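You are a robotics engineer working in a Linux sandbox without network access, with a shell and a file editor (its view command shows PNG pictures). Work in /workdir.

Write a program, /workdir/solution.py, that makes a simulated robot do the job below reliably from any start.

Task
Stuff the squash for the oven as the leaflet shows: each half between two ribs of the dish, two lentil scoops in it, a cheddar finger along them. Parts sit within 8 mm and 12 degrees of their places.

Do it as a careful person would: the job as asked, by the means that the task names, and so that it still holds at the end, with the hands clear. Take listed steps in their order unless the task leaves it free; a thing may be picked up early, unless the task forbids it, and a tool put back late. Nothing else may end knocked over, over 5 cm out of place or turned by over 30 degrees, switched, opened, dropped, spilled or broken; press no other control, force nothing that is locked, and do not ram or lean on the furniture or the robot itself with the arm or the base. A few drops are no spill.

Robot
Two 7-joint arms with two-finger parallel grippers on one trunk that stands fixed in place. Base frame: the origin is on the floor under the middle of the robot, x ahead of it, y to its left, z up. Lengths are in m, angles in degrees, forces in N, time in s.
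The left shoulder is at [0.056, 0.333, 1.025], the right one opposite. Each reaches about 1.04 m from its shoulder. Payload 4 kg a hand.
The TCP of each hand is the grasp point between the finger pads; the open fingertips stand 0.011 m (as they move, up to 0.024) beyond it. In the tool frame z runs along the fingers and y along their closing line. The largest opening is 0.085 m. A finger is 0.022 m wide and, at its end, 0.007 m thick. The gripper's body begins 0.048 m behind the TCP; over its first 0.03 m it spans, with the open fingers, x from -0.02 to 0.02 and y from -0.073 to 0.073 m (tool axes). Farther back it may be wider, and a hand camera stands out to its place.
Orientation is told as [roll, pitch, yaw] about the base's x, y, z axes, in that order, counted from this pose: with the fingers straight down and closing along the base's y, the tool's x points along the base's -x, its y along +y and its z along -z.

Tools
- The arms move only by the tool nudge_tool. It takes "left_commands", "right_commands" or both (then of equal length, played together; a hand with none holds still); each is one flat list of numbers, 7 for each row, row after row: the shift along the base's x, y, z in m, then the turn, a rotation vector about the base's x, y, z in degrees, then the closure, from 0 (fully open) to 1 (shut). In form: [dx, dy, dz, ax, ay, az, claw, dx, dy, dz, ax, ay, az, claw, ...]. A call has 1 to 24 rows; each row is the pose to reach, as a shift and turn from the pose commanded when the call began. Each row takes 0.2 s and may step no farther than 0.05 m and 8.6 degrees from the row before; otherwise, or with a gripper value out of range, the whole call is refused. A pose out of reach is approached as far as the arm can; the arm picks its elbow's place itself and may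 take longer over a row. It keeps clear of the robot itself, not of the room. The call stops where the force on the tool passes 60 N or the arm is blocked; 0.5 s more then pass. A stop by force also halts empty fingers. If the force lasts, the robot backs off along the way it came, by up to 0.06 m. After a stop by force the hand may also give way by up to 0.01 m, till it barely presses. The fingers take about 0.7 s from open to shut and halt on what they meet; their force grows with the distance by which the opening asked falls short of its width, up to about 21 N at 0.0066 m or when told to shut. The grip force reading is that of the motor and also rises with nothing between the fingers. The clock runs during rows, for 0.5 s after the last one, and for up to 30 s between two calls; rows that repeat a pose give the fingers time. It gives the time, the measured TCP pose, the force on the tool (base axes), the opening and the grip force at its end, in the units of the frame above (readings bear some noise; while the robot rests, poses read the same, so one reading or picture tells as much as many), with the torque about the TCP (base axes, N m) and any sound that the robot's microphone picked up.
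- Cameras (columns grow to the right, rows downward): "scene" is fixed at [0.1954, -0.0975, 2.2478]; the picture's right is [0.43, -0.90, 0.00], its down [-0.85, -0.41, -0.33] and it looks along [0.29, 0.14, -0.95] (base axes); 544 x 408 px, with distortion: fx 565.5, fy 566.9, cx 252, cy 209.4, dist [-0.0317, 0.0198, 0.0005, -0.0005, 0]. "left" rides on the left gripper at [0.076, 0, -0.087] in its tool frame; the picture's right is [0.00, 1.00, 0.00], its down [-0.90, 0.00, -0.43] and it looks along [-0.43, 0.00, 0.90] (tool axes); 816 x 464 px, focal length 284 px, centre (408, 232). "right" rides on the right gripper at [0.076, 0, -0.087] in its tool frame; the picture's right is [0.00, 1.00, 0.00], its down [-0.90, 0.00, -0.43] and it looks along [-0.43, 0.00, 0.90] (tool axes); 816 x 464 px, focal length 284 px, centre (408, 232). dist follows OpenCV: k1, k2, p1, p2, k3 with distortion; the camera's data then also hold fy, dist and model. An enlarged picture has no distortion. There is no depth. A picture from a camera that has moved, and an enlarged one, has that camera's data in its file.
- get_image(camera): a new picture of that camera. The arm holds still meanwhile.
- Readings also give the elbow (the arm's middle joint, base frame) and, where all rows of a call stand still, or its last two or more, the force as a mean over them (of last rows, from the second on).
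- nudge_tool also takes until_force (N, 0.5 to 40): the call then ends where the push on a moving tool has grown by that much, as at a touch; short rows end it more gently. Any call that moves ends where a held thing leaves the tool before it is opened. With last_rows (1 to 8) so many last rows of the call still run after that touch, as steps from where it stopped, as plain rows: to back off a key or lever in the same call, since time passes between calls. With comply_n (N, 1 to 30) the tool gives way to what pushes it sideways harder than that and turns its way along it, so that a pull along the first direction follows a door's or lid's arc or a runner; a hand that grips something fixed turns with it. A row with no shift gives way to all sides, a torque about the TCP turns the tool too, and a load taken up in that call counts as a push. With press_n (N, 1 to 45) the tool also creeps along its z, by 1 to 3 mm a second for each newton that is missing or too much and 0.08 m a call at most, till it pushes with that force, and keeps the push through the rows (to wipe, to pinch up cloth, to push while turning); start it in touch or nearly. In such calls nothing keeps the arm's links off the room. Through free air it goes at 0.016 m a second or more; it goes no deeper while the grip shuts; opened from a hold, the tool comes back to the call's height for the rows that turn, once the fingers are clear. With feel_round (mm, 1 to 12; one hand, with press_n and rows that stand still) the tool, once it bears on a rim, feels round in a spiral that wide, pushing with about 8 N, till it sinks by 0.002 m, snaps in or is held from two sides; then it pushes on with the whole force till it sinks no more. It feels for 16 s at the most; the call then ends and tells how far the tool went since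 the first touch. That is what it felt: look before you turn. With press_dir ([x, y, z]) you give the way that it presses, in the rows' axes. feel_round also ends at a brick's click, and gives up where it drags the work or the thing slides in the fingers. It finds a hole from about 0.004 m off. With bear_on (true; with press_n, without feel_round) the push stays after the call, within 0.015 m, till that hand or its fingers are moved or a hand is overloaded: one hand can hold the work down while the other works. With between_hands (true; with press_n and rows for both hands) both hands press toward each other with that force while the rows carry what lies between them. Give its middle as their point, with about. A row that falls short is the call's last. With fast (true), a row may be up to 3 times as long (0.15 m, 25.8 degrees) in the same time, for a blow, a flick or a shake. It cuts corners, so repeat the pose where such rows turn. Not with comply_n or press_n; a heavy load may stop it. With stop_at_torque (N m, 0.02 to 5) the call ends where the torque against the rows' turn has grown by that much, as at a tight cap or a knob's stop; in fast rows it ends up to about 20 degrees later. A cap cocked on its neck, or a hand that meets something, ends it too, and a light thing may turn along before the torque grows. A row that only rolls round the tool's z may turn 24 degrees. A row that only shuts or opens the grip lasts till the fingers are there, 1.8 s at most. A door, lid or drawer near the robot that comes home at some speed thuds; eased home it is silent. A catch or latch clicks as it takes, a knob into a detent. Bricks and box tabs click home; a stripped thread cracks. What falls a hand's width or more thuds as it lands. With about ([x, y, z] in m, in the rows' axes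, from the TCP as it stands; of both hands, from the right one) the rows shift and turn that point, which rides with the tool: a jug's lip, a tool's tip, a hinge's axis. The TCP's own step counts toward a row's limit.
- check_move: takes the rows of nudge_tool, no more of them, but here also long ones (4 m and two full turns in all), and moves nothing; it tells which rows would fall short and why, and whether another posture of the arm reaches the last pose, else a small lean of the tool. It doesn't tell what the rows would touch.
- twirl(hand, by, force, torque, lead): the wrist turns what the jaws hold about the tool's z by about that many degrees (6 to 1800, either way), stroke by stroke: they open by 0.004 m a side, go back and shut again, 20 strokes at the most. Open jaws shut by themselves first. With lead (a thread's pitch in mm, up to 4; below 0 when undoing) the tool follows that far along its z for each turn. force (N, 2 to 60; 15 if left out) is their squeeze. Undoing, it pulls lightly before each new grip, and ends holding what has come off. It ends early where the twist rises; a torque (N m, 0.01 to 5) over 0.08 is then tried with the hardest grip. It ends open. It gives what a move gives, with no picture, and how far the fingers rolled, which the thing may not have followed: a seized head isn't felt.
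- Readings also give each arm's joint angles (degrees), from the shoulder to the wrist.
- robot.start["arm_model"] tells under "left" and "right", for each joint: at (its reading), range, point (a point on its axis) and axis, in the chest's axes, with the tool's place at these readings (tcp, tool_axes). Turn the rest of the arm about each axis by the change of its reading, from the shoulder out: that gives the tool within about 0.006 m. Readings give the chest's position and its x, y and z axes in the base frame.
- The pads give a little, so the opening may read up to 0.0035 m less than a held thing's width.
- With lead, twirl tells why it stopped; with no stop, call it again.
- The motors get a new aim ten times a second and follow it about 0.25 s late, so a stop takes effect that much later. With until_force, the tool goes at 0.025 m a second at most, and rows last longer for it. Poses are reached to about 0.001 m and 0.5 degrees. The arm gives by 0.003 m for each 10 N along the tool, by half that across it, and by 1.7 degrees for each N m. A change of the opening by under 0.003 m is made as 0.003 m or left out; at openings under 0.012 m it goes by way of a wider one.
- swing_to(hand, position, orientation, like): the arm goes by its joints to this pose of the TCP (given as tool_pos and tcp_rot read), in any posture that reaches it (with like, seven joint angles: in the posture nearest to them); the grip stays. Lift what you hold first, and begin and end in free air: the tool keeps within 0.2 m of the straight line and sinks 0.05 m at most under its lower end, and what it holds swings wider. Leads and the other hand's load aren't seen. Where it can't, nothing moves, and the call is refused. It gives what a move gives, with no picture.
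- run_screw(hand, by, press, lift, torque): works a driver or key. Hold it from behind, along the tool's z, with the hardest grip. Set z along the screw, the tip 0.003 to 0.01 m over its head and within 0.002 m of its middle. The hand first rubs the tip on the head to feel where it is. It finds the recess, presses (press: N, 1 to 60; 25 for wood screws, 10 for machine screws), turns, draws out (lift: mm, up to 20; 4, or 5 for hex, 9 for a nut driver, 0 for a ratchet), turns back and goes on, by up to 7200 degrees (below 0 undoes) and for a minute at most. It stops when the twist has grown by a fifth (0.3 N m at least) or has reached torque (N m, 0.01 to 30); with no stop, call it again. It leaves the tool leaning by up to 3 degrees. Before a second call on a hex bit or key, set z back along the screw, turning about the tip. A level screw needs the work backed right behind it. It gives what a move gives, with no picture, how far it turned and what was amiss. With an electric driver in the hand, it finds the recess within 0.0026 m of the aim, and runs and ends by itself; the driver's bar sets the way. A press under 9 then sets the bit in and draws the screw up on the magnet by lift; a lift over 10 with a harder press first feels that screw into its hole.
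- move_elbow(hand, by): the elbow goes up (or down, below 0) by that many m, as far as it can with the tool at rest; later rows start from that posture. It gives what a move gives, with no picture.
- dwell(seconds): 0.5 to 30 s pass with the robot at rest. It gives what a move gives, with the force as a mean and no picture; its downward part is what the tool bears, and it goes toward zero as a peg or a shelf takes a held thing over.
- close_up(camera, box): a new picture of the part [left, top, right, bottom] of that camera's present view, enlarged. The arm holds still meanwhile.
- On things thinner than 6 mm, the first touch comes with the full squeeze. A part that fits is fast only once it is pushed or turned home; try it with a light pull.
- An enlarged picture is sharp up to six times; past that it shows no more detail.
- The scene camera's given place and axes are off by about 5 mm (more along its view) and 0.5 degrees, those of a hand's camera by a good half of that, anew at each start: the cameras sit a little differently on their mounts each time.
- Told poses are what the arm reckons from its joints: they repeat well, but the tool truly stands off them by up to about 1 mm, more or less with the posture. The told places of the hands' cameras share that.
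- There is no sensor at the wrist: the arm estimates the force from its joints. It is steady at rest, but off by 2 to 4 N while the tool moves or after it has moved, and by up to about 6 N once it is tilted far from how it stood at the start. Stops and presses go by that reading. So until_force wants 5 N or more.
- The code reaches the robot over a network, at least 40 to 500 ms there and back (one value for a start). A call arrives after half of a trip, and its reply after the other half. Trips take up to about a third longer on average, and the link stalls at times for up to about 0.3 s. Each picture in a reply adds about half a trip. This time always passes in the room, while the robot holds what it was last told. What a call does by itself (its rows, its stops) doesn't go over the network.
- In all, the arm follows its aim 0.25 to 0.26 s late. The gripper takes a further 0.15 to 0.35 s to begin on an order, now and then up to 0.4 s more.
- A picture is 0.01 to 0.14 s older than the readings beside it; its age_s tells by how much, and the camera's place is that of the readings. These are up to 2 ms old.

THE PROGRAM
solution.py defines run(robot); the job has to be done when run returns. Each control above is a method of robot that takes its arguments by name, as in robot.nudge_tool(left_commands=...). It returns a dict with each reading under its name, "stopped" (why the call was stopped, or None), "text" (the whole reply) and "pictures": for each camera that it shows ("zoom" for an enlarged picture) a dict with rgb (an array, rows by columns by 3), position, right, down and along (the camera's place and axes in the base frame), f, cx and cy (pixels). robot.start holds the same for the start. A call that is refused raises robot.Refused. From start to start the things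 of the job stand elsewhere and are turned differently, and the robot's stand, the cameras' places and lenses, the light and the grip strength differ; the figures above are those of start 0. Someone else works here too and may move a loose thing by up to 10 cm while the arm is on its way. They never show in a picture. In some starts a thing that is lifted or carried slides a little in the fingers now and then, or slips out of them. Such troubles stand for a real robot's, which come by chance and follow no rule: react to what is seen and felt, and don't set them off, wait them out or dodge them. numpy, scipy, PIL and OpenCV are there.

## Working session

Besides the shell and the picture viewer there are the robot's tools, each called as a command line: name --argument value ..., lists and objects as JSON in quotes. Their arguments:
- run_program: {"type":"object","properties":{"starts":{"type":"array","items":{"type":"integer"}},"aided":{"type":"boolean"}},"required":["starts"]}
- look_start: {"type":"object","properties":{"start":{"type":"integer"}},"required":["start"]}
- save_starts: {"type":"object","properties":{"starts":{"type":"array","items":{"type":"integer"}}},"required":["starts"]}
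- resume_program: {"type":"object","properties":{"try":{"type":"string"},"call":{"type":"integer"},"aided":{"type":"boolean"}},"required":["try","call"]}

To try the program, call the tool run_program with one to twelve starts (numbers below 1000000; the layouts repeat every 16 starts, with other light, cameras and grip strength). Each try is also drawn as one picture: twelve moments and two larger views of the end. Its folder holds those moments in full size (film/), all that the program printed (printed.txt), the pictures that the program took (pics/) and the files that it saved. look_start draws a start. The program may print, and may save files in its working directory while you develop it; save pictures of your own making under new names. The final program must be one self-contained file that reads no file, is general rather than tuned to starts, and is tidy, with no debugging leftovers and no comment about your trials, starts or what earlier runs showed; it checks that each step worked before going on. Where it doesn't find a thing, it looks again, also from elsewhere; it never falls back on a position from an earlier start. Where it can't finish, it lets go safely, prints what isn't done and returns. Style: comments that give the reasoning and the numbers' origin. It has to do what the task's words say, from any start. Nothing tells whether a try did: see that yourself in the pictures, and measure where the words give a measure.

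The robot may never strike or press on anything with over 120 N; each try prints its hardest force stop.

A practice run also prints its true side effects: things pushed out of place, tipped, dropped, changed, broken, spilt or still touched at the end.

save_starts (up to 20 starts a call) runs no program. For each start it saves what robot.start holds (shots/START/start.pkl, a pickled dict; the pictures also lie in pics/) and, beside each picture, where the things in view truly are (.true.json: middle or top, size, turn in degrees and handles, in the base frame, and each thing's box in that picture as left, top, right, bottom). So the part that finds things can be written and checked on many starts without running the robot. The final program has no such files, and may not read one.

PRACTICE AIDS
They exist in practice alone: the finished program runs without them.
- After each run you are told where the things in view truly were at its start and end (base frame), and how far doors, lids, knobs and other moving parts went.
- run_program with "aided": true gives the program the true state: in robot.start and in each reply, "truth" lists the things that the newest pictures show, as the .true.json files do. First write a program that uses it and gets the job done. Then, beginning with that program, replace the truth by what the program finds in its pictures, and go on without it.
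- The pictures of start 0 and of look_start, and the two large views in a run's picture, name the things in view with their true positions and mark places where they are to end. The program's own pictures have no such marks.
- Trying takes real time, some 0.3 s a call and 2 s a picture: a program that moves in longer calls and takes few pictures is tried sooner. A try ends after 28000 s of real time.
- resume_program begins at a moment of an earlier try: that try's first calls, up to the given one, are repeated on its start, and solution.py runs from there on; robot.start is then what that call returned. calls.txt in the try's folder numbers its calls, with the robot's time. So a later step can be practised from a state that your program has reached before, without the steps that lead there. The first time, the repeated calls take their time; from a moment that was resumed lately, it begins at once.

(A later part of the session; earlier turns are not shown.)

```bash
cd /workdir && sed -n 1,520p solution.py
```

```text
"""Stuff three squash halves in the leaflet's order: the halves go between the ribs of the
dish, then two lentil scoops into each, then a cheddar finger along each pair.

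Everything is found with the hand cameras. A colour map per kind of thing gives rough places,
and the outline of a small 3-D model is then drawn onto the picture's edges. Each part is looked
at before it is gripped, while it is held over its place, and after it is let go. Whenever a
look disagrees with the plan, the whole board is surveyed anew and the work goes on from what
is really there. A part that lies askew is first laid on the free board, right way up.

Lengths are in m and angles in degrees, in the base frame unless told otherwise.
"""
from dataclasses import dataclass, replace
from functools import lru_cache, partial
from itertools import combinations, product

import cv2
import numpy as np
from scipy.spatial.transform import Rotation as Rot

UP = np.array([0.0, 0.0, 1.0])


def turn(degrees, axis='z'):
    return Rot.from_euler(axis, degrees, degrees=True)


def fold(degrees):
    """The angle within +-90: every thing here looks the same after half a turn."""
    return (degrees + 90) % 180 - 90


def ramp(value, low, high):
    """A soft threshold that goes from 0 at low to 1 at high."""
    return np.clip((value - low) / (high - low), 0, 1)


# ------------------------------------------------------------------------------- the things

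def oval(a, b, z, power=2.0):
    """A level ring with half axes a and b; a power over 2 makes its ends blunter."""
    t = np.linspace(0, 2 * np.pi, 48, endpoint=False)
    r = (abs(np.cos(t)) ** power + abs(np.sin(t)) ** power) ** (-1 / power)
    return np.c_[a * r * np.cos(t), b * r * np.sin(t), np.full(len(t), z)]


def oblong(a, b, z, corner):
    """A level ring with half sides a and b and rounded corners."""
    t = np.radians([90 * quarter + d for quarter in range(4) for d in (1, 23, 45, 67, 89)])
    c, s = np.cos(t), np.sin(t)
    return np.c_[np.sign(c) * (a - corner) + corner * c, np.sign(s) * (b - corner) + corner * s,
                 np.full(len(t), z)]


@dataclass(eq=False)
class Hold:
    """A way to take a thing between the pads. Heights count from its underside."""
    width: float            # between the pads
    waist: float            # the height at which they bear on it
    low: float              # the height down to which the fingers reach
    leans: tuple            # leans of the fingers from the vertical, the best first
    spare: float = 0.014    # how much wider they open for it, where there is room
    side: float = 0.0       # for a hold by a wall: how far that is from the thing's middle line


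@dataclass(eq=False)
class Kind:
    """A kind of thing. Heights count from its underside."""
    name: str
    bodies: list            # convex bodies, each a list of rings with the widest one first
    height: float = 0.0
    footprint: tuple = ()   # half length, half width, corner radius
    hollow: tuple = ()      # the same for the room inside it, and the height of its floor
    count: int = 0          # how many the leaflet calls for
    seat: float = 0.0       # its underside above the board, once it is in its place
    holds: tuple = ()       # how it can be gripped
    rolls: tuple = ()       # how it may lie after a fall: turns about its x

    def __post_init__(self):
        self.ring = self.bodies[0][0] - self.height / 2 * UP
        self.clouds = [np.concatenate(rings) - self.height / 2 * UP for rings in self.bodies]


# The sizes are measured in the hand cameras' pictures, the widths with the gripper. In its
# place each thing has its x pointing away from the robot.
DISH = Kind('dish', [[oblong(0.0845, 0.1355, 0.026, 0.017)]], 0.026,
            footprint=(0.085, 0.137, 0.018), hollow=(0.077, 0.129, 0.010, 0.005))
# A half is gripped at its rim, with the fingers ending above the 6 mm ribs. A lean of 30 makes
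# the hand's camera look straight down and keeps the wrist within reach at the far slot. With
# room on one side only, it hangs by that wall: its weight needs 0.012 of it between the pads.
HALF = Kind('squash half',
            [[oval(a, b, z, 2.7) for a, b, z in ((0.0615, 0.027, 0.031), (0.0615, 0.0272, 0.022),
                                                 (0.053, 0.019, 0.010), (0.042, 0.011, 0))]], 0.031,
            footprint=(0.0625, 0.028, 0.026), hollow=(0.038, 0.018, 0.017, 0.014), count=3, seat=0.005,
            holds=(Hold(0.056, 0.0255, 0.012, (30, 38, 20)),
                   *(Hold(0.0088, 0.0255, 0.0185, (10, 20, 30), 0.024, side) for side in (0.023, -0.023))),
            rolls=(0, 25, -25, 55, -55))
# A scoop is a dome on a flat base.
SCOOP = Kind('lentil scoop',
             [[oval(r, r, z) for r, z in ((0.0162, 0.013), (0.0132, 0), (0.0152, 0.003), (0.016, 0.007),
                                          (0.0157, 0.018), (0.0144, 0.022), (0.0115, 0.0253), (0.008, 0.027))]],
             0.027, footprint=(0.016, 0.016, 0.016), count=6, seat=0.017,
             holds=(Hold(0.0307, 0.0135, 0.004, (30, 38, 20)),), rolls=(45, 90, 135))
# The cheddar is so flat that only steep fingers get a good part of their pads onto it.
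CHEDDAR = Kind('cheddar finger', [[oblong(0.0348, 0.0138, z, 0.001) for z in (0.010, 0)]], 0.010,
               footprint=(0.035, 0.014, 0.001), count=3, seat=0.044,
               holds=(Hold(0.0283, 0.005, 0.0012, (10, 18, 26, 34)),), rolls=(0, 45, -45, 90))
# The two pads of the open gripper in the tool frame, by which a hand's camera is calibrated.
PADS = Kind('pads', [[oblong(0.011, 0.0188, side * y, 0.003)[:, [0, 2, 1]] + [0, 0, 0.011 - 0.0188]
                      for y in (0.0425, 0.0445)] for side in (1, -1)])

PARTS = (HALF, SCOOP, CHEDDAR)    # in the leaflet's order
SLOTS = (-0.0825, 0.0, 0.0825)    # the middles between the pairs of ribs, along the dish
SCOOP_SPOTS = (-0.018, 0.017)     # along a half, as the leaflet shows them: 3 mm apart in its hollow
ASKEW = 9                         # a tilt or turn from here on is put right; the task allows 12


@dataclass(eq=False)
class Thing:
    """A thing, or a place for one. pos is its middle."""
    kind: Kind
    pos: np.ndarray
    rot: Rot
    seen: float = 0.0       # the share of its outline that was in view
    match: float = 0.0      # the share of that which lay on an edge of the right colour
    snug: float = 0.0       # a finer measure of the same, to choose between two poses
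    slant: float = np.inf   # of the steepest view of it (see View.slant)

    @property
    def yaw(self):
        x = self.rot.apply([1, 0, 0])
        return fold(np.degrees(np.arctan2(x[1], x[0])))

    @property
    def tilt(self):
        return np.degrees(np.arccos(np.clip(self.rot.apply(UP)[2], -1, 1)))

    @property
    def points(self):
        return self.at(self.kind.clouds[0])

    @property
    def top(self):
        return self.points[:, 2].max()

    @property
    def bottom(self):
        return self.pos[2] - self.kind.height / 2 if self.kind is DISH else self.points[:, 2].min()

    def at(self, points):
        return self.pos + self.rot.apply(points)

    def local(self, points):
        return turn(-self.yaw).apply(points - self.pos)

    def off(self, other):
        return np.linalg.norm((self.pos - other.pos)[:2])

    def outside(self, points, shape=None):
        """How far the points lie outside its footprint, seen from above."""
        a, b, corner = shape or self.kind.footprint
        q = abs(self.local(points)[..., :2]) - [a - corner, b - corner]
        return np.linalg.norm(np.maximum(q, 0), axis=-1) + np.minimum(q.max(-1), 0) - corner

    def surface(self, points, margin):
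        """The height of its surface under each point, were it wider by margin all round."""
        height = np.where(self.outside(points) < margin, self.top, 0)
        if self.kind.hollow and self.tilt < ASKEW:
            *shape, floor = self.kind.hollow
            height[self.outside(points, shape) < -margin] = self.bottom + floor
        return height


# ------------------------------------------------------------------------------ the gripper

FULL_OPENING = 0.085
CAMERA = np.array([0.076, 0, -0.087])                # its told place in the tool frame
DOWN = Rot.from_matrix(np.diag([-1.0, 1.0, -1.0]))   # the tool's axes at roll = pitch = yaw = 0


def attitude(heading, lean):
    """The fingers point down and, by lean, toward the heading; the camera is on that side."""
    return turn(heading + 180) * turn(lean, 'y') * DOWN


def finger_tip(gap):
    """How far the tips stand beyond the TCP: they swing on links, from the told 0.011 to 0.024."""
    return 0.011 + np.sqrt(0.0575 ** 2 - (0.037 - (FULL_OPENING - gap) / 2) ** 2) - 0.044


def grip_point(waist, level, heading, lean, gap):
    """The TCP that puts the lowest corner of the leaning pads at this level, and the waist
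    of a thing in the middle of the wedge that opens above that corner."""
    side = -1 if lean < 0 else 1
    corner = attitude(heading, lean).apply([-0.011 * side, 0, finger_tip(gap)])
    ahead = min((max(waist[2] - level, 0) + 0.005) / np.tan(np.radians(45 + abs(lean))), 0.01)
    return np.r_[waist[:2], level] - turn(heading).apply([side * ahead, 0, 0]) - corner


def gripper_blocks(gap):
    """Convex blocks round the pads, links and palm, from the told sizes and the camera's view."""
    g, t = gap / 2, finger_tip(gap)
    pad = [(0.011, g, t), (0.011, g + 0.007, t), (0.011, g, t - 0.038), (0.011, g + 0.013, t - 0.038),
           (0.008, g + 0.011, t - 0.008)]
    link = [(0.019, g + 0.001, t - 0.046), (0.012, g + 0.02, t - 0.036), (0.018, g + 0.04, t - 0.066),
            (0.02, 0.07, -0.085), (0.02, 0.008, -0.085)]
    palm = [(0.022, 0, -0.054), (0.022, 0.035, -0.054), (0.038, 0, -0.08), (0.038, 0.045, -0.08)]
    return [np.array([(sx * x, sy * y, z) for x, y, z in block for sx in (1, -1)])
            for block in (pad, link, palm) for sy in (1, -1)]


@lru_cache
def gripper_points(*gaps):
    """Points on the fingers at these openings, and round the camera, to check clearances with."""
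    fingers = [a + share * (b - a) for gap in gaps for block in gripper_blocks(gap)[:4]
               for a, b in combinations(block, 2) for share in (0, 0.25, 0.5, 0.75, 1)]
    return np.unique(np.round(fingers + [CAMERA + [0.02, y, 0] for y in (-0.03, 0.03)], 5), axis=0)


# ----------------------------------------------------------------------------------- seeing

def white_of(rgb):
    """The colour of the white tablecloth: of the bright, greyish pixels it is the bluest."""
    px = cv2.GaussianBlur(rgb.astype(np.float32), (0, 0), 1.5).reshape(-1, 3)
    high, low = px.max(1), px.min(1)
    px = px[(high < 245) & (high > 100) & (low > 0.7 * high)]
    if len(px) < 500:
        return np.full(3, 190.0)
    blue = px[:, 2] / px[:, 1]
    cloth = px[(blue >= np.percentile(blue, 70)) & (px[:, 1] >= np.percentile(px[:, 1], 30))]
    return np.median(cloth / cloth[:, 1:2], 0) * np.percentile(px[:, 1], 75)


class View:
    """A picture with its camera, and for each kind a map of how well the colour suits it."""

    def __init__(self, picture, origin, white, blocks=()):
        self.origin = origin
        self.axes = np.array([picture['right'], picture['down'], picture['along']], float)
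        self.f = picture['f']
        self.centre = np.array([picture['cx'], picture['cy']]) - 0.5
        self.rgb = cv2.GaussianBlur(picture['rgb'].astype(np.float32), (0, 0), 0.9) / np.float32(white)
        # With the cloth as white, the parts differ in hue (0 red, 1 yellow) and in richness:
        # lentils are red-brown and richer than the walnut, squash is rich yellow, cheddar pale
        # yellow, and the dish is a slightly green grey. The limits lie between their colours.
        r, g, b = np.moveaxis(self.rgb, -1, 0)
        chroma = r - b
        hue = (g - b + 0.03) / np.maximum(chroma, 0.02)
        rich = chroma + chroma / np.maximum(r, 0.02)
        coloured, yellow = ramp(chroma, 0.10, 0.20), ramp(hue, 0.52, 0.60)
        matt = rich + 0.25 * ramp(g, 0.85, 1.1)   # sheen and clipping make the brightest yellow too pale
        pale = ramp(matt, 0.42, 0.52) * ramp(matt, 1.2, 1.0)
        cheese = ramp(chroma, 0.09, 0.16) * ramp(hue + 0.3 * rich, 0.89, 0.99) * pale
        greenish = ramp(1 - (r + b) / (2 * g + 0.001), -0.025, 0.02)
        self.maps = {
            HALF: coloured * yellow * ramp(hue, 0.95, 0.87) * ramp(rich, 0.85, 1.1),
            SCOOP: coloured * (1 - yellow) * ramp(hue, 0.22, 0.30) * ramp(rich - 3 * hue, -0.8, -0.55),
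            # The blurred edge of a half is pale yellow too, but thin.
            CHEDDAR: cv2.morphologyEx(cheese, cv2.MORPH_OPEN, np.ones((3, 3), np.uint8)),
            DISH: greenish * ramp(g, 0.3, 0.45) * ramp(chroma, 0.3, 0.2),
            PADS: ramp(chroma, 0.2, 0.12) * ramp(g, 0.42, 0.28),
        }
        self.clear = np.ones(r.shape, np.float32)   # 0 where the gripper hides the room
        for block in blocks:
            cv2.fillConvexPoly(self.clear, cv2.convexHull(self.project(block).astype(np.int32)), 0)

    def slant(self, thing):
        """The tangent of the ray's angle from the vertical: the sideways error per error in height."""
        ray = thing.pos - self.origin
        return np.linalg.norm(ray[:2]) / max(-ray[2], 0.001)

    def depth(self, points):
        return np.maximum((points - self.origin) @ self.axes[2], 0.005)

    def project(self, points):
        return self.centre + self.f * ((points - self.origin) @ self.axes[:2].T) / self.depth(points)[..., None]

    def plan(self, image, middle, extent, cell):
        """The image redrawn as a ground plan at the height of middle, with the x and y of its cells."""
        xs, ys = (m + np.arange(-e, e, cell) for m, e in zip(middle, extent))
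        grid = np.stack(np.meshgrid(xs, ys, [middle[2]], indexing='ij'), -1)[:, :, 0]
        return sample(image, self.project(grid)), xs, ys

    def smooth(self, scoop):
        """Whether a scoop shows its base. Glinting lentils make the blue of its dome vary by 0.2
        or so at their own scale (1 to 3 mm), the bare base by a third of that."""
        patch = self.plan(self.rgb[..., 2], scoop.pos + 0.012 * UP, (0.012, 0.012), 0.0005)[0]
        grain = abs(patch - cv2.GaussianBlur(patch, (0, 0), 2.5))[6:-6, 6:-6]
        return np.percentile(grain, 80) < 0.115 * patch.mean()


def sample(image, uv):
    uv = uv.astype(np.float32)
    return cv2.remap(image, uv[..., 0], uv[..., 1], cv2.INTER_LINEAR)


def outline(view, points, count=90):
    """Evenly spread spots on a convex body's outline, with their outward normals in the picture."""
    uv = view.project(points)
    loop = cv2.convexHull(uv.astype(np.float32), returnPoints=False).ravel()
    loop = np.r_[loop, loop[0]]
    steps = np.diff(uv[loop], axis=0)
    lengths = np.linalg.norm(steps, axis=1) + 1e-9
    way = np.r_[0, np.cumsum(lengths)]
    marks = (np.arange(count) + 0.5) * way[-1] / count
    side = np.searchsorted(way, marks) - 1
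    share = ((marks - way[side]) / lengths[side])[:, None]
    spots = points[loop[side]] * (1 - share) + points[loop[side + 1]] * share
    return spots, steps[side][:, ::-1] * [1, -1] / lengths[side, None]


def edges(view, kind, points, reach):
    """Seek the true edge across the outline, within reach: where the kind's colour ends and the
    picture changes most sharply. Gives for each spot its place, the direction that moves it
    outward, how far out the edge lies, how sure that is, whether it is in view, and a pixel's size.
    """
    spots, normals = outline(view, points)
    pixel = view.depth(spots) / view.f
    span = np.clip(reach / pixel.mean(), 2, 40)
    offsets = np.arange(-int(2 * span) - 6, int(2 * span) + 7) * 0.5   # half pixels, 3 px to spare
    middle = len(offsets) // 2
    uv = view.project(spots)[:, None] + offsets[:, None] * normals[:, None]
    own, rgb, clear = sample(view.maps[kind], uv), sample(view.rgb, uv), sample(view.clear, uv)
    step = (own[:, :-12] + own[:, 2:-10] - own[:, 10:-2] - own[:, 12:]) / 2 * clear[:, :-12] * clear[:, 12:]
    sharp = np.linalg.norm(rgb[:, 5:-7] - rgb[:, 7:-5], axis=2)
    offsets = offsets[6:-6]
    score = np.maximum(step, 0) * sharp * np.exp(-0.5 * (offsets / span) ** 2)
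    best = score.argmax(1)
    near = (abs(offsets - offsets[best, None]) < 1.1) * score ** 2
    miss = (near @ offsets) / (near.sum(1) + 1e-12) * pixel
    weight = ramp(step[np.arange(len(best)), best], 0.15, 0.6)
    ray = (uv[:, middle] - view.centre) / view.f
    push = np.c_[normals, -(normals * ray).sum(1)] @ view.axes
    return spots, push, miss, weight, clear[:, middle - 6:middle + 7].min(1) > 0.5, pixel


def fit(start, views, height=0.0003, tilt=0.1, spin=30, reach=0.008):
    """Move a thing until its outline lies on the edges in these views, by robust least squares.
    height, tilt and spin tell how far it may well be from the start; by default it lies level.
    """
    thing = replace(start)
    stiffness = 1 / np.r_[0.03, 0.03, height, np.radians([tilt, tilt, spin])] ** 2
    for reach in np.geomspace(reach, 0.002, 6):
        found = [edges(view, thing.kind, thing.at(cloud), reach) for view in views for cloud in thing.kind.clouds]
        spots, push, miss, weight, visible, pixel = (np.concatenate(part) for part in zip(*found))
        rows = np.c_[push, np.cross(spots - thing.pos, push)]
        moved = np.r_[thing.pos - start.pos, (thing.rot * start.rot.inv()).as_rotvec()]
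        change = np.zeros(6)
        for _ in range(3):
            w = weight / (1 + ((miss - rows @ change) / (0.35 * reach)) ** 2) / (2 * pixel) ** 2
            change = np.linalg.solve((rows.T * w) @ rows + np.diag(stiffness), (rows.T * w) @ miss - stiffness * moved)
        thing.pos, thing.rot = thing.pos + change[:3], Rot.from_rotvec(change[3:]) * thing.rot
    miss, weight = abs(miss - rows @ change), weight * visible / max(visible.sum(), 1)
    thing.seen = visible.mean()
    thing.match = weight @ (miss < 0.001 + 0.7 * pixel)   # the models are good to about 1 mm
    thing.snug = weight @ np.exp(-0.5 * (miss / 0.0008) ** 2)
    thing.slant = min(view.slant(thing) for view in views)
    return thing


def fit_freely(start, views):
    """The fit for a thing that may lie at any height and tilt."""
    return fit(fit(start, views, height=0.02, tilt=20, reach=0.015), views, height=0.02, tilt=20)


def candidates(view, kind, middle, extent, yaws, cell=0.002):
    """Rough places for a level thing at the height of middle: where a ground plan has the kind's
    colour in a band just inside its widest ring, but not in a band just outside."""
    plan, xs, ys = view.plan(view.maps[kind] * view.clear, middle + kind.ring[0, 2] * UP, extent, cell)
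    radius = int(np.linalg.norm(kind.ring[:, :2], axis=1).max() / cell) + 6
    disc = cv2.getStructuringElement(cv2.MORPH_ELLIPSE, (9, 9))
    scores = []
    for yaw in yaws:
        body = np.zeros((2 * radius + 1,) * 2, np.uint8)
        corners = turn(yaw).apply(kind.ring)[:, 1::-1] / cell + radius
        cv2.fillConvexPoly(body, np.round(corners * 16).astype(np.int32), 1, shift=4)
        inner, outer = body - cv2.erode(body, disc), cv2.dilate(body, disc) - body
        template = np.float32(inner / inner.sum() - outer / outer.sum())
        scores.append(cv2.filter2D(plan, -1, template, borderType=cv2.BORDER_CONSTANT))
    best, which = np.max(scores, 0), np.argmax(scores, 0)
    found = []
    while best.max() > 0.35 and len(found) < 12:   # a third of the band lets half-hidden things pass
        i, j = np.unravel_index(best.argmax(), best.shape)
        found.append(Thing(kind, np.array([xs[i], ys[j], middle[2]]), turn(yaws[which[i, j]])))
        cv2.circle(best, (int(j), int(i)), int(1.5 * min(kind.footprint[:2]) / cell), 0, -1)
    return found


def distinct(things):
    """The things without those that repeat an earlier one."""
    kept = []
    for thing in things:
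        if not any(other.kind is thing.kind and other.outside(thing.pos) < 0.004 for other in kept):
            kept.append(thing)
    return kept


class Scene:
    """What is known of the board and the things on it."""

    def __init__(self):
        self.level, self.levels = 0.76, []   # the board's top: a table's usual height until it is measured
        self.dish = None
        self.area = None                     # the dish as first seen: it marks the middle of the board
        self.things = []

    def locate_dish(self, view):
        found = [fit(self.dish, [view], height=0.01)] if self.dish else []
        if not found or found[0].match < 0.75:
            # Sought over all of the table that the arms reach.
            middle = np.array([0.66, view.origin[1], self.level + DISH.height / 2])
            guesses = candidates(view, DISH, middle, [0.26, 0.5], np.arange(-90, 90, 4))
            found += [fit(guess, [view], height=0.01, reach=0.012) for guess in guesses[:3]]
        found = [dish for dish in found
                 if dish.match > 0.55 and dish.seen > 0.3 and abs(dish.bottom - self.level) < 0.03]
        if not found:
            return False
        dish = max(found, key=lambda dish: dish.match * dish.seen)
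        if self.dish is None:
            self.area, self.level = dish, dish.bottom
        dish.pos[2] = self.level + DISH.height / 2
        if self.dish and (dish.off(self.dish) > 0.005 or abs(fold(dish.yaw - self.dish.yaw)) > 3):
            swing = turn(fold(dish.yaw - self.dish.yaw))   # it was moved, and all that is in it too
            for thing in filter(self.in_dish, self.things):
                thing.pos, thing.rot = dish.pos + swing.apply(thing.pos - self.dish.pos), swing * thing.rot
        self.dish = dish
        return True

    def in_dish(self, thing):
        return self.dish.outside(thing.pos) < 0

    def of(self, kind):
        return [thing for thing in self.things if thing.kind is kind]

    def covered(self, thing):
        return thing.kind is SCOOP and any(
            cheddar.outside(thing.pos) < 0.008 and cheddar.top > thing.top for cheddar in self.of(CHEDDAR))

    def resting(self, kind, spot, yaw, inside):
        """A thing that lies level at this spot, on the board or on its seat in the dish."""
        return Thing(kind, np.r_[spot[:2], self.level + inside * kind.seat + kind.height / 2], turn(yaw))

    def fit_level(self, guess, views):
        return fit(self.resting(guess.kind, guess.pos, guess.yaw, self.in_dish(guess)), views)

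    def possible(self, thing):
        """Nothing floats: it touches the board or, by the dish, lies at most on a stuffed half.
        A fitted height may be 0.015 off."""
        return -0.015 < thing.bottom - self.level < 0.015 + 0.054 * (self.dish.outside(thing.pos) < 0.02)

    def refine(self, guess, view):
        """The pose from one view. A free fit suits anything a little better, so it pays 0.2."""
        level = self.fit_level(guess, [view])
        if level.match > (0.55 if guess.kind is SCOOP else 0.8):   # shadow hides a scoop's edge in a half
            return level
        free = fit_freely(guess, [view])
        free.match -= 0.2
        return free if free.match > level.match and self.possible(free) else level

    def examine(self, guess, views):
        """The pose from several views, tried from each way that the thing may have fallen."""
        kind = guess.kind
        views = sorted(views, key=lambda view: view.slant(guess))[:4]
        views = views[:1] + [view for view in views[1:] if view.slant(guess) < 0.8]
        best = self.fit_level(guess, views)
        if best.match < 0.92:
            yaws = range(0, 360, 45) if kind is SCOOP else [guess.yaw]
            starts = [replace(guess, rot=turn(yaw) * turn(roll, 'x')) for yaw in yaws for roll in kind.rolls]
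            free = max((fit_freely(start, views) for start in starts), key=lambda thing: thing.snug)
            if free.snug > 1.2 * best.snug and self.possible(free):   # freedom alone gains up to a tenth
                best = free
        # A scoop that stands on an end has much the same outline either way up.
        if kind is SCOOP and abs(best.tilt - 90) > 55 and (best.tilt > 90) != views[0].smooth(best):
            best.rot = best.rot * turn(180, 'x')
        return best

    def guesses(self, kind, view):
        """Candidates on the 0.24 x 0.8 board and 0.1 round it, and in the dish."""
        yaws = [0] if kind is SCOOP else np.arange(-90, 90, 10)
        for inside, spot, extent in ((False, self.area.pos - [0.025, 0, 0], [0.195, 0.52]),
                                     (True, self.dish.pos, [0.18, 0.18])):
            for guess in candidates(view, kind, self.resting(kind, spot, 0, inside).pos, extent, yaws):
                if self.in_dish(guess) == inside and view.slant(guess) < 1:
                    yield guess

    def update(self, view):
        """Take in a view. It overrules what is known of a thing only where it shows it about as steeply."""
        found = [self.refine(guess, view) for kind in PARTS for guess in self.guesses(kind, view)]
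        # Out of the dish, nothing hides an outline, and the cloth and the leaflet bear look-alikes.
        found = [thing for thing in found if thing.seen > 0.45 and thing.match > (0.55 if self.in_dish(thing) else 0.7)]
        kept = []
        for thing in self.things:
            if self.covered(thing) or view.slant(thing) > np.clip(thing.slant, 0.35, 0.6):
                kept.append(thing)
                continue
            again = self.refine(thing, view)
            if again.seen < 0.45:
                kept.append(thing)
            elif again.match > 0.4:
                found.append(again)
        self.things = distinct(kept + sorted(found, key=lambda thing: -thing.match))

    def search(self, kind, views):
        """Try harder for a missing part: it may lie on its edge or lean on something."""
        for view in views:
            for guess in self.guesses(kind, view):
                if len(self.of(kind)) < kind.count and all(t.outside(guess.pos) > 0.004 for t in self.of(kind)):
                    thing = self.examine(guess, views)
                    if thing.match > 0.55 and thing.seen > 0.45:
                        self.things = distinct(self.things + [thing])

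    def places(self, kind):
        """Where this kind belongs. The filling goes by the halves as they really lie."""
        seats = [self.resting(HALF, self.dish.at([0, y, 0]), self.dish.yaw, True) for y in SLOTS]
        if kind is HALF:
            return seats
        halves = [self.occupant(seat) or seat for seat in seats]
        return [self.resting(kind, half.at([x, 0, 0]), half.yaw, True)
                for half in halves for x in (SCOOP_SPOTS if kind is SCOOP else (0,))]

    def occupant(self, place):
```

```bash
cd /workdir && sed -n 520,1040p solution.py
```

```text
    def occupant(self, place):
        """The part that sits well in this place: the task's 8 mm less the error of a look. A scoop
        passed this check before it was covered; a later look's error must not undo that."""
        for thing in self.of(place.kind):
            aligned = thing.kind is SCOOP or abs(fold(thing.yaw - place.yaw)) < ASKEW
            limit = 0.006 if thing.kind is not SCOOP else 0.010 if self.covered(thing) else 0.007
            if aligned and thing.tilt < ASKEW and thing.off(place) < limit:
                return thing
        return None

    def open_places(self, kind):
        return [place for place in self.places(kind) if self.occupant(place) is None]

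    def stage(self):
        """The first kind in the leaflet's order that isn't all in place."""
        return next((kind for kind in PARTS if self.open_places(kind)), None)

    def lift(self, points, obstacles, margin):
        """By how much the points must rise to pass 0.001 over the obstacles, and over the leaflet,
        whose foot stands 0.12 behind the dish's middle and which leans back by over 30 degrees."""
        leaflet = self.level + (self.area.local(points)[:, 0] - 0.115) / 0.6
        surface = np.max([leaflet] + [obstacle.surface(points, margin) for obstacle in obstacles], 0)
        return max(0, (surface + 0.001 - points[:, 2]).max())


# ----------------------------------------------------------------------------------- moving

class Hand:
    """One arm with its gripper and camera. Moves tell whether they arrived."""

    def __init__(self, robot, side):
        self.robot, self.side, self.reply = robot, side, robot.start
        self.sign = 1 if side == 'left' else -1
        self.opening, self.resting = FULL_OPENING, False
        self.mount, self.white = CAMERA, None

    def reading(self, name):
        return self.reply[f'{self.side}_{name}']

    @property
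    def pos(self):
        return np.array(self.reading('tool_pos'), float)

    @property
    def rot(self):
        return Rot.from_euler('xyz', self.reading('tcp_rot'), degrees=True) * DOWN

    def play(self, poses, **options):
        for first in range(0, len(poses), 24):
            part = poses[first:first + 24]
            here, back = self.pos, self.rot.inv()
            rows = [float(value) for pos, rot in part for value in
                    (*(pos - here), *(rot * back).as_rotvec(degrees=True), 1 - self.opening / FULL_OPENING)]
            try:
                self.reply = self.robot.nudge_tool(**{f'{self.side}_commands': rows}, **options)
            except self.robot.Refused as refusal:
                print(f'The {self.side} arm refused a move: {refusal}')
                return False
            pos, rot = part[-1]
            if (self.reply['stopped'] or np.linalg.norm(pos - self.pos) > 0.005
                    or np.degrees((rot * self.rot.inv()).magnitude()) > 3):
                return False
        return True

    def move(self, *waypoints, step=0.035, **options):
        """Straight lines in rows well within the allowed 0.05 and 8.6 degrees, and one to settle."""
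        self.resting = False
        poses = [(self.pos, self.rot)]
        for pos, rot in waypoints:
            start, start_rot = poses[-1]
            shift, swing = np.asarray(pos) - start, (rot * start_rot.inv()).as_rotvec()
            count = int(np.ceil(max(np.linalg.norm(shift) / step, np.degrees(np.linalg.norm(swing)) / 5.5)))
            poses += [(start + shift * i / count, Rot.from_rotvec(swing * i / count) * start_rot)
                      for i in range(1, count + 1)]
        return self.play(poses[1:] + poses[-1:], **options)

    def rise(self, height, step=0.02):
        return self.pos[2] > height - 0.002 or self.move((np.r_[self.pos[:2], height], self.rot), step=step)

    def travel(self, pos, rot, height, opening=None):
        """Up to the height, across and down. The fingers change only once they are clear."""
        if not self.rise(height):
            return False
        self.opening = opening or self.opening
        return self.move((np.r_[pos[:2], max(pos[2], height)], rot), (pos, rot))

    def lower(self, pos, rot):
        """Straight down, ending at a touch (8 N, twice the reading's error). Gives the way left."""
        if np.linalg.norm((pos - self.pos)[:2]) > 0.002:
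            self.move((np.r_[pos[:2], max(pos[2], self.pos[2])], rot), step=0.01)
        self.move((pos, rot), step=0.005, until_force=8)
        return np.linalg.norm(pos - self.pos)

    def grip(self, opening):
        self.opening = min(opening, FULL_OPENING)
        return self.play([(self.pos, self.rot)] * 3)

    def holds(self):
        return self.reading('finger_force') > 0.8 and self.reading('finger_gap') > self.opening + 0.0004

    def take_hold(self, width):
        """Grip gently: 0.0066 under the width gives 21 N, so 0.0027 gives about 8. With less
        than 0.002 the gripper doesn't hold steady, so then it opens and tries narrower."""
        wide, ask = self.opening, width - 0.0027
        for _ in range(4):
            self.grip(ask)
            gap = self.reading('finger_gap')
            if self.holds() and ask + 0.0017 < gap < width + 0.002:
                return True
            self.grip(wide)
            if gap > width:   # something else is between the fingers as well
                return False
            ask = gap - 0.0025
        return False

    def reaches(self, pos, rot):
        """By the arm model the wrist is 0.3095 behind the TCP, on 0.734 of arm from the shoulder."""
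        return np.linalg.norm(pos - rot.apply([0, 0, 0.3095]) - [0.06, self.sign * 0.333, 1.025]) < 0.72

    def flip(self):
        """Half a turn, toward the middle of the last joint's range. The camera is then on the
        far side, where leaning the fingers outward makes it look straight down."""
        axis = self.robot.start['arm_model'][self.side]['axis'][6]
        quarter = turn(-90 * np.copysign(1, self.reading('joint angles')[6] * axis[2]))
        self.move((self.pos, quarter * self.rot), (self.pos, quarter * quarter * self.rot))

    def rest(self):
        """Out to its own side, clear of the other arm, and unwound if its joints have drifted."""
        if self.resting:
            return
        pos, rot = np.array([0.5, self.sign * 0.55, 1.05]), attitude(0, 10)
        if not self.travel(pos, rot, 0.95, FULL_OPENING) or max(np.abs(self.reading('joint angles')[:5:2])) > 90:
            try:
                self.reply = self.robot.swing_to(
                    hand=self.side, position=pos.tolist(), like=[0, 30, 0, 90, 0, 50, 0],
                    orientation=(rot * DOWN.inv()).as_euler('xyz', degrees=True).tolist())
            except self.robot.Refused as refusal:
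                print(f'The {self.side} arm refused to unwind: {refusal}')
        self.resting = True

    def picture(self):
        return self.robot.get_image(camera=self.side)['pictures'][self.side]

    def view(self, picture, masked=True):
        gap = min(self.reading('finger_gap'), FULL_OPENING)
        blocks = [self.pos + self.rot.apply(block) for block in gripper_blocks(gap)]
        return View(picture, self.pos + self.rot.apply(self.mount), self.white, blocks if masked else ())

    def look(self):
        return self.view(self.picture())

    def calibrate(self):
        """The camera sits some mm off its told place; where it sees the open pads tells by how much."""
        picture = self.picture()
        self.white = white_of(picture['rgb'])
        view, pos, rot = self.view(picture, masked=False), self.pos, self.rot
        guesses = [Thing(PADS, pos + rot.apply([x, 0, z]), rot) for x in (-0.004, 0.004) for z in (-0.008, 0, 0.008)]
        pads = max((fit(guess, [view], height=0.03, spin=0.1) for guess in guesses), key=lambda thing: thing.match)
        pads = fit(pads, [view], height=0.03, spin=0.1, reach=0.002)
        error = rot.inv().apply(pads.pos - pos)
        if pads.match < 0.55 or np.linalg.norm(error) > 0.02:
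            return False
        self.mount = self.mount - error
        return True


# --------------------------------------------------------------------------------- the work

LEANS = (-10, 0, 10, 20, 30, 38, 55)   # all at which palm and camera stay clear of the board
LET_GO = 0.009                         # how much wider the fingers open; more would hit a neighbour
ROUNDS = 30                            # surveys at most; four are needed when nothing goes amiss


@dataclass
class Grasp:
    hand: Hand
    hold: Hold
    heading: float
    lean: float
    end_lean: float       # the lean that brings the thing nearest to upright
    offset: np.ndarray    # the thing's middle in the tool frame
    width: float
    opening: float
    direct: bool          # whether the part can go straight to its place in this grasp

    def pose(self, pos, heading=None):
        rot = attitude(self.heading if heading is None else heading, self.lean)
        return pos - rot.apply(self.offset), rot


class Cook:
    def __init__(self, robot):
        self.left, self.right = Hand(robot, 'left'), Hand(robot, 'right')
        self.hand = self.left
        self.scene = Scene()
        self.missed = []   # things with the grasp that failed on them, to try another next time

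    @property
    def safe_height(self):
        """For the TCP: the fingertips then clear a stuffed half, 0.054 high, by 0.02."""
        return self.scene.level + 0.10

    def use(self, hand):
        """Only one arm is over the board at a time."""
        (self.right if hand is self.left else self.left).rest()
        self.hand = hand
        return hand

    def prepare(self):
        for hand in (self.right, self.left):
            hand.flip()
        for hand in (self.right, self.left):
            self.use(hand)
            # From here the camera sees the cloth and the dish, and the pads against the floor.
            for x, y in ((0.44, 0.0), (0.41, -0.06), (0.48, 0.05)):
                hand.travel(np.array([x, hand.sign * y, 1.05]), attitude(0, 30), self.safe_height)
                if hand.calibrate():
                    break

    def look_down(self, hand, spot, height):
        """A view from right above the spot; at this lean the camera is 0.045 ahead of the TCP."""
        pos = np.r_[spot[0] - 0.06, spot[1], self.scene.level + height]
        self.use(hand).travel(pos, attitude(0, 18), self.safe_height, FULL_OPENING)
        return hand.look()

    def dish_views(self):
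        """Ever farther views in which to seek the dish."""
        yield self.look_down(self.hand, self.scene.dish.pos, 0.16) if self.scene.dish else self.hand.look()
        for y in (0.05, -0.05, -0.3, 0.3):
            yield self.look_down(self.left if y > 0 else self.right, [0.62, y], 0.3)

    def survey(self, again):
        """Find the dish and every part anew; the second time in a row, from other points."""
        scene = self.scene
        overview = next((view for view in self.dish_views() if scene.locate_dish(view)), None)
        if overview is None:
            return False
        scene.things = [thing for thing in scene.things if scene.in_dish(thing)]
        views = [overview]
        for hand in sorted((self.left, self.right), key=lambda hand: hand is not self.hand):
            for y, height in ((0.17, 0.15), (0.29, 0.15), (0.41, 0.15)) if again else ((0.25, 0.23),):
                views.append(self.look_down(hand, scene.area.pos + [0, hand.sign * y, 0], height))
                scene.update(views[-1])
        if again or any(scene.in_dish(thing) for thing in scene.things):
            slots = []
            for seat in scene.places(HALF)[::-self.hand.sign]:
                slots.append(self.look_down(self.hand, seat.pos, 0.10))
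                scene.update(slots[-1])
            scene.things = distinct([scene.examine(thing, slots) if scene.in_dish(thing) and not scene.covered(thing)
                                     else thing for thing in scene.things])
            views = slots + views
        if scene.stage():
            scene.search(scene.stage(), views)
        return True

    def misses(self, thing):
        return [grasp for other, grasp in self.missed if other.kind is thing.kind and other.off(thing) < 0.01]

    def next_job(self, kind):
        """A part and its place (None: the board). Strays in the dish come first, then the parts nearest
        to it, so that none is carried over another; one that was missed waits. They fill the dish from
        the far end; the cheddar, which lies on both sides, goes to the slots in the order it lies in."""
        scene = self.scene

        def across(thing):
            return scene.dish.local(thing.pos)[1]

        placed = [scene.occupant(place) for place in scene.places(kind)]
        loose = [thing for thing in scene.of(kind) if thing not in placed]
        places = sorted(scene.open_places(kind), key=across)
        free = sorted((thing for thing in loose if len(self.misses(thing)) < 4 and not scene.covered(thing)),
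                      key=lambda thing: 0.2 * len(self.misses(thing)) - thing.match)[:len(places)]
        for thing in sorted(free, key=lambda t: (not scene.in_dish(t), len(self.misses(t)), scene.dish.outside(t.pos))):
            clear = [place for place in places
                     if all(other.outside(place.points).min() > 0 for other in loose if other is not thing)]
            if scene.in_dish(thing):
                return thing, min(clear, key=thing.off, default=None)
            if kind is CHEDDAR and clear == places:
                return thing, places[sorted(free, key=across).index(thing)]
            if clear:
                return thing, max(clear, key=lambda p: (round(abs(across(p) - across(thing)), 2), p.pos[0]))
        return None

    def ways(self, thing, hold):
        """The headings and leans in which a thing can be gripped: with the width to grip, the lean
        that stands it up, and the tilt left then. A cheddar on its edge is turned by its ends."""
        kind, askew = thing.kind, thing.tilt > ASKEW
        step = {HALF: 180, SCOOP: 15, CHEDDAR: 90}[kind]
        for heading in np.arange(-180, 181, step) + (0 if kind is SCOOP else thing.yaw):
            if abs(heading) > 105:   # farther round, the wrist would be beyond the thing
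                continue
            usual = not askew and (kind is SCOOP or abs(fold(heading - thing.yaw)) < 45)
            width = hold.width if usual or kind is HALF else np.ptp(turn(-heading).apply(thing.points)[:, 1])
            up = turn(-heading).apply(thing.rot.apply(UP))
            pitch = np.degrees(np.arctan2(up[0], up[2])) if askew else 0
            for lean in sorted({*hold.leans, *LEANS}):
                end_lean = np.clip(lean + pitch, LEANS[0], LEANS[-1])
                tilt_left = np.degrees(np.arccos(np.clip(turn(lean - end_lean, 'y').apply(up)[2], -1, 1)))
                yield heading, lean, width, end_lean, tilt_left, usual and lean in hold.leans

    def grasps(self, thing, hold, place):
        """Every grasp that has room, with a cost. The costs rank what is given up first where it
        is tight: heading, then lean and opening, then depth, and last the margin for the fingers."""
        scene, top = self.scene, thing.top
        obstacles = [scene.dish] + [other for other in scene.things if other is not thing and other.off(thing) < 0.15]
        waist = thing.at([0, hold.side, hold.waist - thing.kind.height / 2])
        if hold.side and waist[2] < thing.pos[2]:   # the lower wall of a half that has rolled over
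            return
        lowest = hold.low + (waist[2] - hold.waist if hold.side else max(thing.bottom, scene.level))
        for heading, lean, width, end_lean, tilt_left, direct in self.ways(thing, hold):
            rot, direct = attitude(heading, lean), direct and place is not None
            tcp = partial(grip_point, waist, heading=heading, lean=lean, gap=width)
            for share, margin in product((1, 0.65, 0.43), (0.004, 0.001, -0.002)):
                opening = width + share * hold.spare
                fingers = rot.apply(gripper_points(round(width, 3), round(opening, 3)))
                level = lowest + scene.lift(tcp(lowest) + fingers, obstacles, margin)
                if level > lowest:
                    level += scene.lift(tcp(level) + fingers, obstacles, margin)
                if level > top - 0.0035 or opening > FULL_OPENING:
                    continue
                # A grip that ends above the waist only just holds: it needs steep fingers, and no turn.
                weak = level > waist[2]
                cost = abs(heading) / 90 + 2.1 * (1 - share) + 200 * (level - lowest) + 500 * (0.004 - margin)
                cost += 800 * (level - waist[2]) + abs(lean) / 20 if weak else 0
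                # A wall is the poorer hold, except on a half that has rolled: its belly slides from the pads.
                cost += 3 - tilt_left / 4 if hold.side else 0
                if direct:
                    cost += 0.6 * hold.leans.index(lean)
                else:
                    cost += 3 + (thing.tilt if weak else tilt_left) / 15 + abs(lean - hold.leans[0]) / 200
                offset, let_go_lean = rot.inv().apply(thing.pos - tcp(level)), lean if weak else end_lean
                for hand in (self.left, self.right):
                    yield cost, Grasp(hand, hold, heading, lean, let_go_lean, offset, width, opening, direct)

    def plan(self, thing, place):
        """The cheapest grasp within reach: best with the hand on that side, and unlike any that failed."""
        missed, beside = self.misses(thing), thing.pos[1] - self.scene.area.pos[1]

        def price(option):
            cost, grasp = option
            hand = grasp.hand
            failures = sum(2 + (abs(old.heading - grasp.heading) + abs(old.lean - grasp.lean) < 20)
                           for old in missed if old and old.hold is grasp.hold)
            return (cost + failures + 10 * max(0, -hand.sign * beside) + 0.2 * (hand is not self.hand)
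                    + 0.3 * (grasp.heading * hand.sign > 0))

        options = [option for hold in thing.kind.holds for option in self.grasps(thing, hold, place)]
        for _, grasp in sorted(options, key=price):
            poses = [grasp.pose(thing.pos + 0.07 * UP)] + ([grasp.pose(place.pos, place.yaw)] if grasp.direct else [])
            if all(grasp.hand.reaches(*pose) for pose in poses):
                return grasp
        return None

    def inspect(self, thing):
        """Look at a part from above, and from three sides too unless it plainly lies flat on the
        board. Gives it as it is now (None if it has gone) and the view from above."""
        scene = self.scene
        hand = self.hand if scene.in_dish(thing) else self.left if thing.pos[1] > scene.area.pos[1] else self.right
        above = self.look_down(hand, thing.pos, 0.10)
        scene.update(above)
        thing = min((other for other in scene.of(thing.kind) if other.off(thing) < 0.025), key=thing.off, default=None)
        if thing and (scene.in_dish(thing) or thing.match < 0.95 or thing.kind is SCOOP and above.smooth(thing)):
            sides = [self.look_down(hand, thing.pos + [x, y, 0], 0.10) for x, y in ((0, 0.08), (-0.07, 0), (0, -0.08))]
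            scene.things.remove(thing)
            thing = scene.examine(thing, [above] + sides)
            scene.things.append(thing)
        return thing, above

    def pick(self, sought, place):
        """Grip a part. Gives the grasp and the part as it was gripped, or None."""
        scene = self.scene
        thing, above = self.inspect(sought)
        grasp = self.plan(thing, place) if thing else None
        self.missed.append((thing or sought, grasp))   # until it is in the hand
        if grasp is None:
            return None
        # A last look with the fingers 0.012 over all that is near, in case it has just been moved.
        hand, (pos, rot) = self.use(grasp.hand), grasp.pose(thing.pos)
        tops = [other.top for other in scene.things + [scene.dish] if other.outside(thing.pos) < 0.045]
        tips = (pos + rot.apply(gripper_points(grasp.width)))[:, 2].min()
        pos = pos + (max(tops) + 0.012 - tips) * UP
        if not hand.travel(pos, rot, max(self.safe_height, pos[2]), grasp.opening):
            return None
        near = hand.look()
        close, both = fit(thing, [near]), fit(thing, [above, near], height=0.01)
        if not grasp.direct:   # the views from all round told its pose better than this one can
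            close = replace(thing, match=close.match + 0.2)
        if close.match < 0.4 or close.off(thing) > 0.008:
            return None
        if thing.tilt < 1 and abs(thing.bottom - scene.level) < 0.002 and abs(both.bottom - scene.level) < 0.005:
            scene.levels.append(both.bottom - 0.0005)   # each part on the board tells its height anew
            scene.level = np.median(scene.levels)
            close.pos[2] = scene.level + thing.kind.height / 2
        if thing.kind is not SCOOP:
            grasp.heading += fold(close.yaw - thing.yaw)
        if hand.lower(*grasp.pose(close.pos)) > (0.003 if grasp.direct else 0.006) or not hand.take_hold(grasp.width):
            return None
        scene.things.remove(thing)
        self.missed.pop()
        return grasp, close

    def sight(self, place, view):
        """Find what a held part is to go on, in the same view as the part: errors then cancel."""
        if place.kind is HALF:
            return self.scene.locate_dish(view)
        half = min(self.scene.of(HALF), key=place.off)
        again = fit(half, [view])
        if again.match > 0.6:
            half.pos, half.rot = again.pos, again.rot
        return again.match > 0.6

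    def deliver(self, grasp, held, place):
        """Carry a part (held is its pose in the tool frame) to its place, and let it down there."""
        scene, hand, kind = self.scene, grasp.hand, held.kind
        pos, rot = grasp.pose(place.pos, place.yaw)
        if not hand.move((np.r_[pos[:2], hand.pos[2]], rot), step=0.025):
            return False
        fingers, floor = gripper_points(grasp.width, grasp.width + LET_GO), 0
        for lowered in (False, True):
            view = hand.look()
            if not (hand.holds() and (self.sight(place, view) or lowered)):
                return False
            place = min(scene.places(kind), key=place.off)
            # It may have slid in the fingers. Too little of a scoop shows to tell its height.
            expected = Thing(kind, hand.pos + hand.rot.apply(held.pos), hand.rot * held.rot)
            seen, slid = fit(expected, [view]), fit(expected, [view], height=0.01)
            if kind is not SCOOP and slid.pos[2] < seen.pos[2] - 0.003:
                seen = slid
            if seen.match > 0.4:
                held = Thing(kind, hand.rot.inv().apply(seen.pos - hand.pos), hand.rot.inv() * seen.rot)
                held.pos[1] = grasp.offset[1]   # sideways, the pads place it better than a picture does
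            skew = 0 if kind is SCOOP else fold(place.yaw - replace(held, rot=hand.rot * held.rot).yaw)
            rot = turn(skew) * hand.rot
            pos = place.pos + 0.001 * UP - rot.apply(held.pos)
            # The hollow is too narrow for the fingers, so a scoop is let go just over the rim.
            obstacles = [thing for thing in scene.things if thing.off(place) < 0.12] + [scene.dish]
            pos[2] = max(pos[2] + scene.lift(pos + rot.apply(fingers), obstacles, 0.001), floor)
            if np.linalg.norm(pos - hand.pos) > 0.0012 and hand.lower(pos, rot) > 0.012:
                return False
            if hand.pos[2] > pos[2] + 0.002:   # it touched down early: take the push off it again
                floor = hand.pos[2] + 0.002
        return True

    def lay_aside(self, grasp, held):
        """Put a held part down on a free spot of the board, turned as near to upright as the hand
        can; from there it falls level. The board's middle line is 0.022 before that of the dish."""
        scene, hand = self.scene, grasp.hand
        carry, rot = attitude(0, grasp.lean), attitude(0, grasp.end_lean)
        part = rot.apply(held.points)
        shape = np.r_[part, rot.apply(gripper_points(min(grasp.width + LET_GO, FULL_OPENING)))]
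        shape = shape[shape[:, 2] < shape[:, 2].min() + 0.05]
        spots = [scene.area.at([x - 0.022, side * y, 0]) - part.mean(0)
                 for x in (0, -0.04, 0.03) for side in (1, -1) for y in np.arange(0.18, 0.365, 0.01)]
        spots = [np.r_[spot[:2], scene.level + 0.002 - shape[:, 2].min()] for spot in spots]

        def merit(pos):
            room = min(thing.outside(pos + shape).min() for thing in scene.things + [scene.dish])
            return hand.reaches(pos, rot), min(room, 0.015) - 0.03 * np.linalg.norm(pos - hand.pos)

        pos = max(spots, key=merit)
        over = np.r_[pos[:2], hand.pos[2]]
        # It is turned only over the spot if the arm can do that, so that a slip ends on the board.
        if hand.move((over, carry if hand.reaches(over, carry) else rot), (over, rot), step=0.025) or hand.holds():
            hand.lower(pos, rot)
        hand.grip(grasp.width + LET_GO)

    def transfer(self, thing, place):
        """Move one part, and tell whether it was then seen to sit in its place."""
        scene, kind = self.scene, thing.kind
        picked = self.pick(thing, place)
        if picked is None:
            return False
        grasp, part = picked
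        hand = grasp.hand
        held = Thing(kind, hand.rot.inv().apply(part.pos - hand.pos), hand.rot.inv() * part.rot)
        # Carried low, so that it doesn't fall far: 0.011 over the tallest thing.
        tallest = max(other.top for other in scene.things + [scene.dish])
        height = hand.pos[2] + max(tallest + 0.011 - part.bottom, 0.02)
        if not (hand.rise(height, step=0.012) and hand.holds() and grasp.direct and self.deliver(grasp, held, place)):
            if hand.holds():
                hand.rise(height, step=0.012)
                self.lay_aside(grasp, held)
            return False
        hand.grip(grasp.width + LET_GO)
        place = min(scene.places(kind), key=place.off)
        scene.things.append(replace(place))
        view = self.look_down(hand, min(scene.places(HALF), key=place.off).pos, 0.10)
        scene.locate_dish(view)
        scene.update(view)
        return scene.occupant(min(scene.places(kind), key=place.off)) is not None

    def work(self):
        """Survey, then move parts until a step of the leaflet is through or something is amiss."""
        self.prepare()
        idle = 0
        for _ in range(ROUNDS):
            if not self.survey(again=idle > 0) or self.scene.stage() is None:
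                return
            kind = self.scene.stage()
            job = self.next_job(kind)
            idle = 0 if job else idle + 1
            if idle > 1:
                return
            while job and self.transfer(*job) and self.scene.stage() is kind:
                job = self.next_job(kind)


def run(robot):
    cook = Cook(robot)
    cook.work()
    for hand in (cook.hand, cook.left, cook.right):
        hand.rest()
    scene = cook.scene
    if scene.dish is None:
        print('Nothing is done: the dish was not found.')
        return
    undone = [f'{len(scene.open_places(kind))} x {kind.name}' for kind in PARTS if scene.open_places(kind)]
    print('Not in place: ' + ', '.join(undone) if undone else 'All three halves are stuffed.')
```

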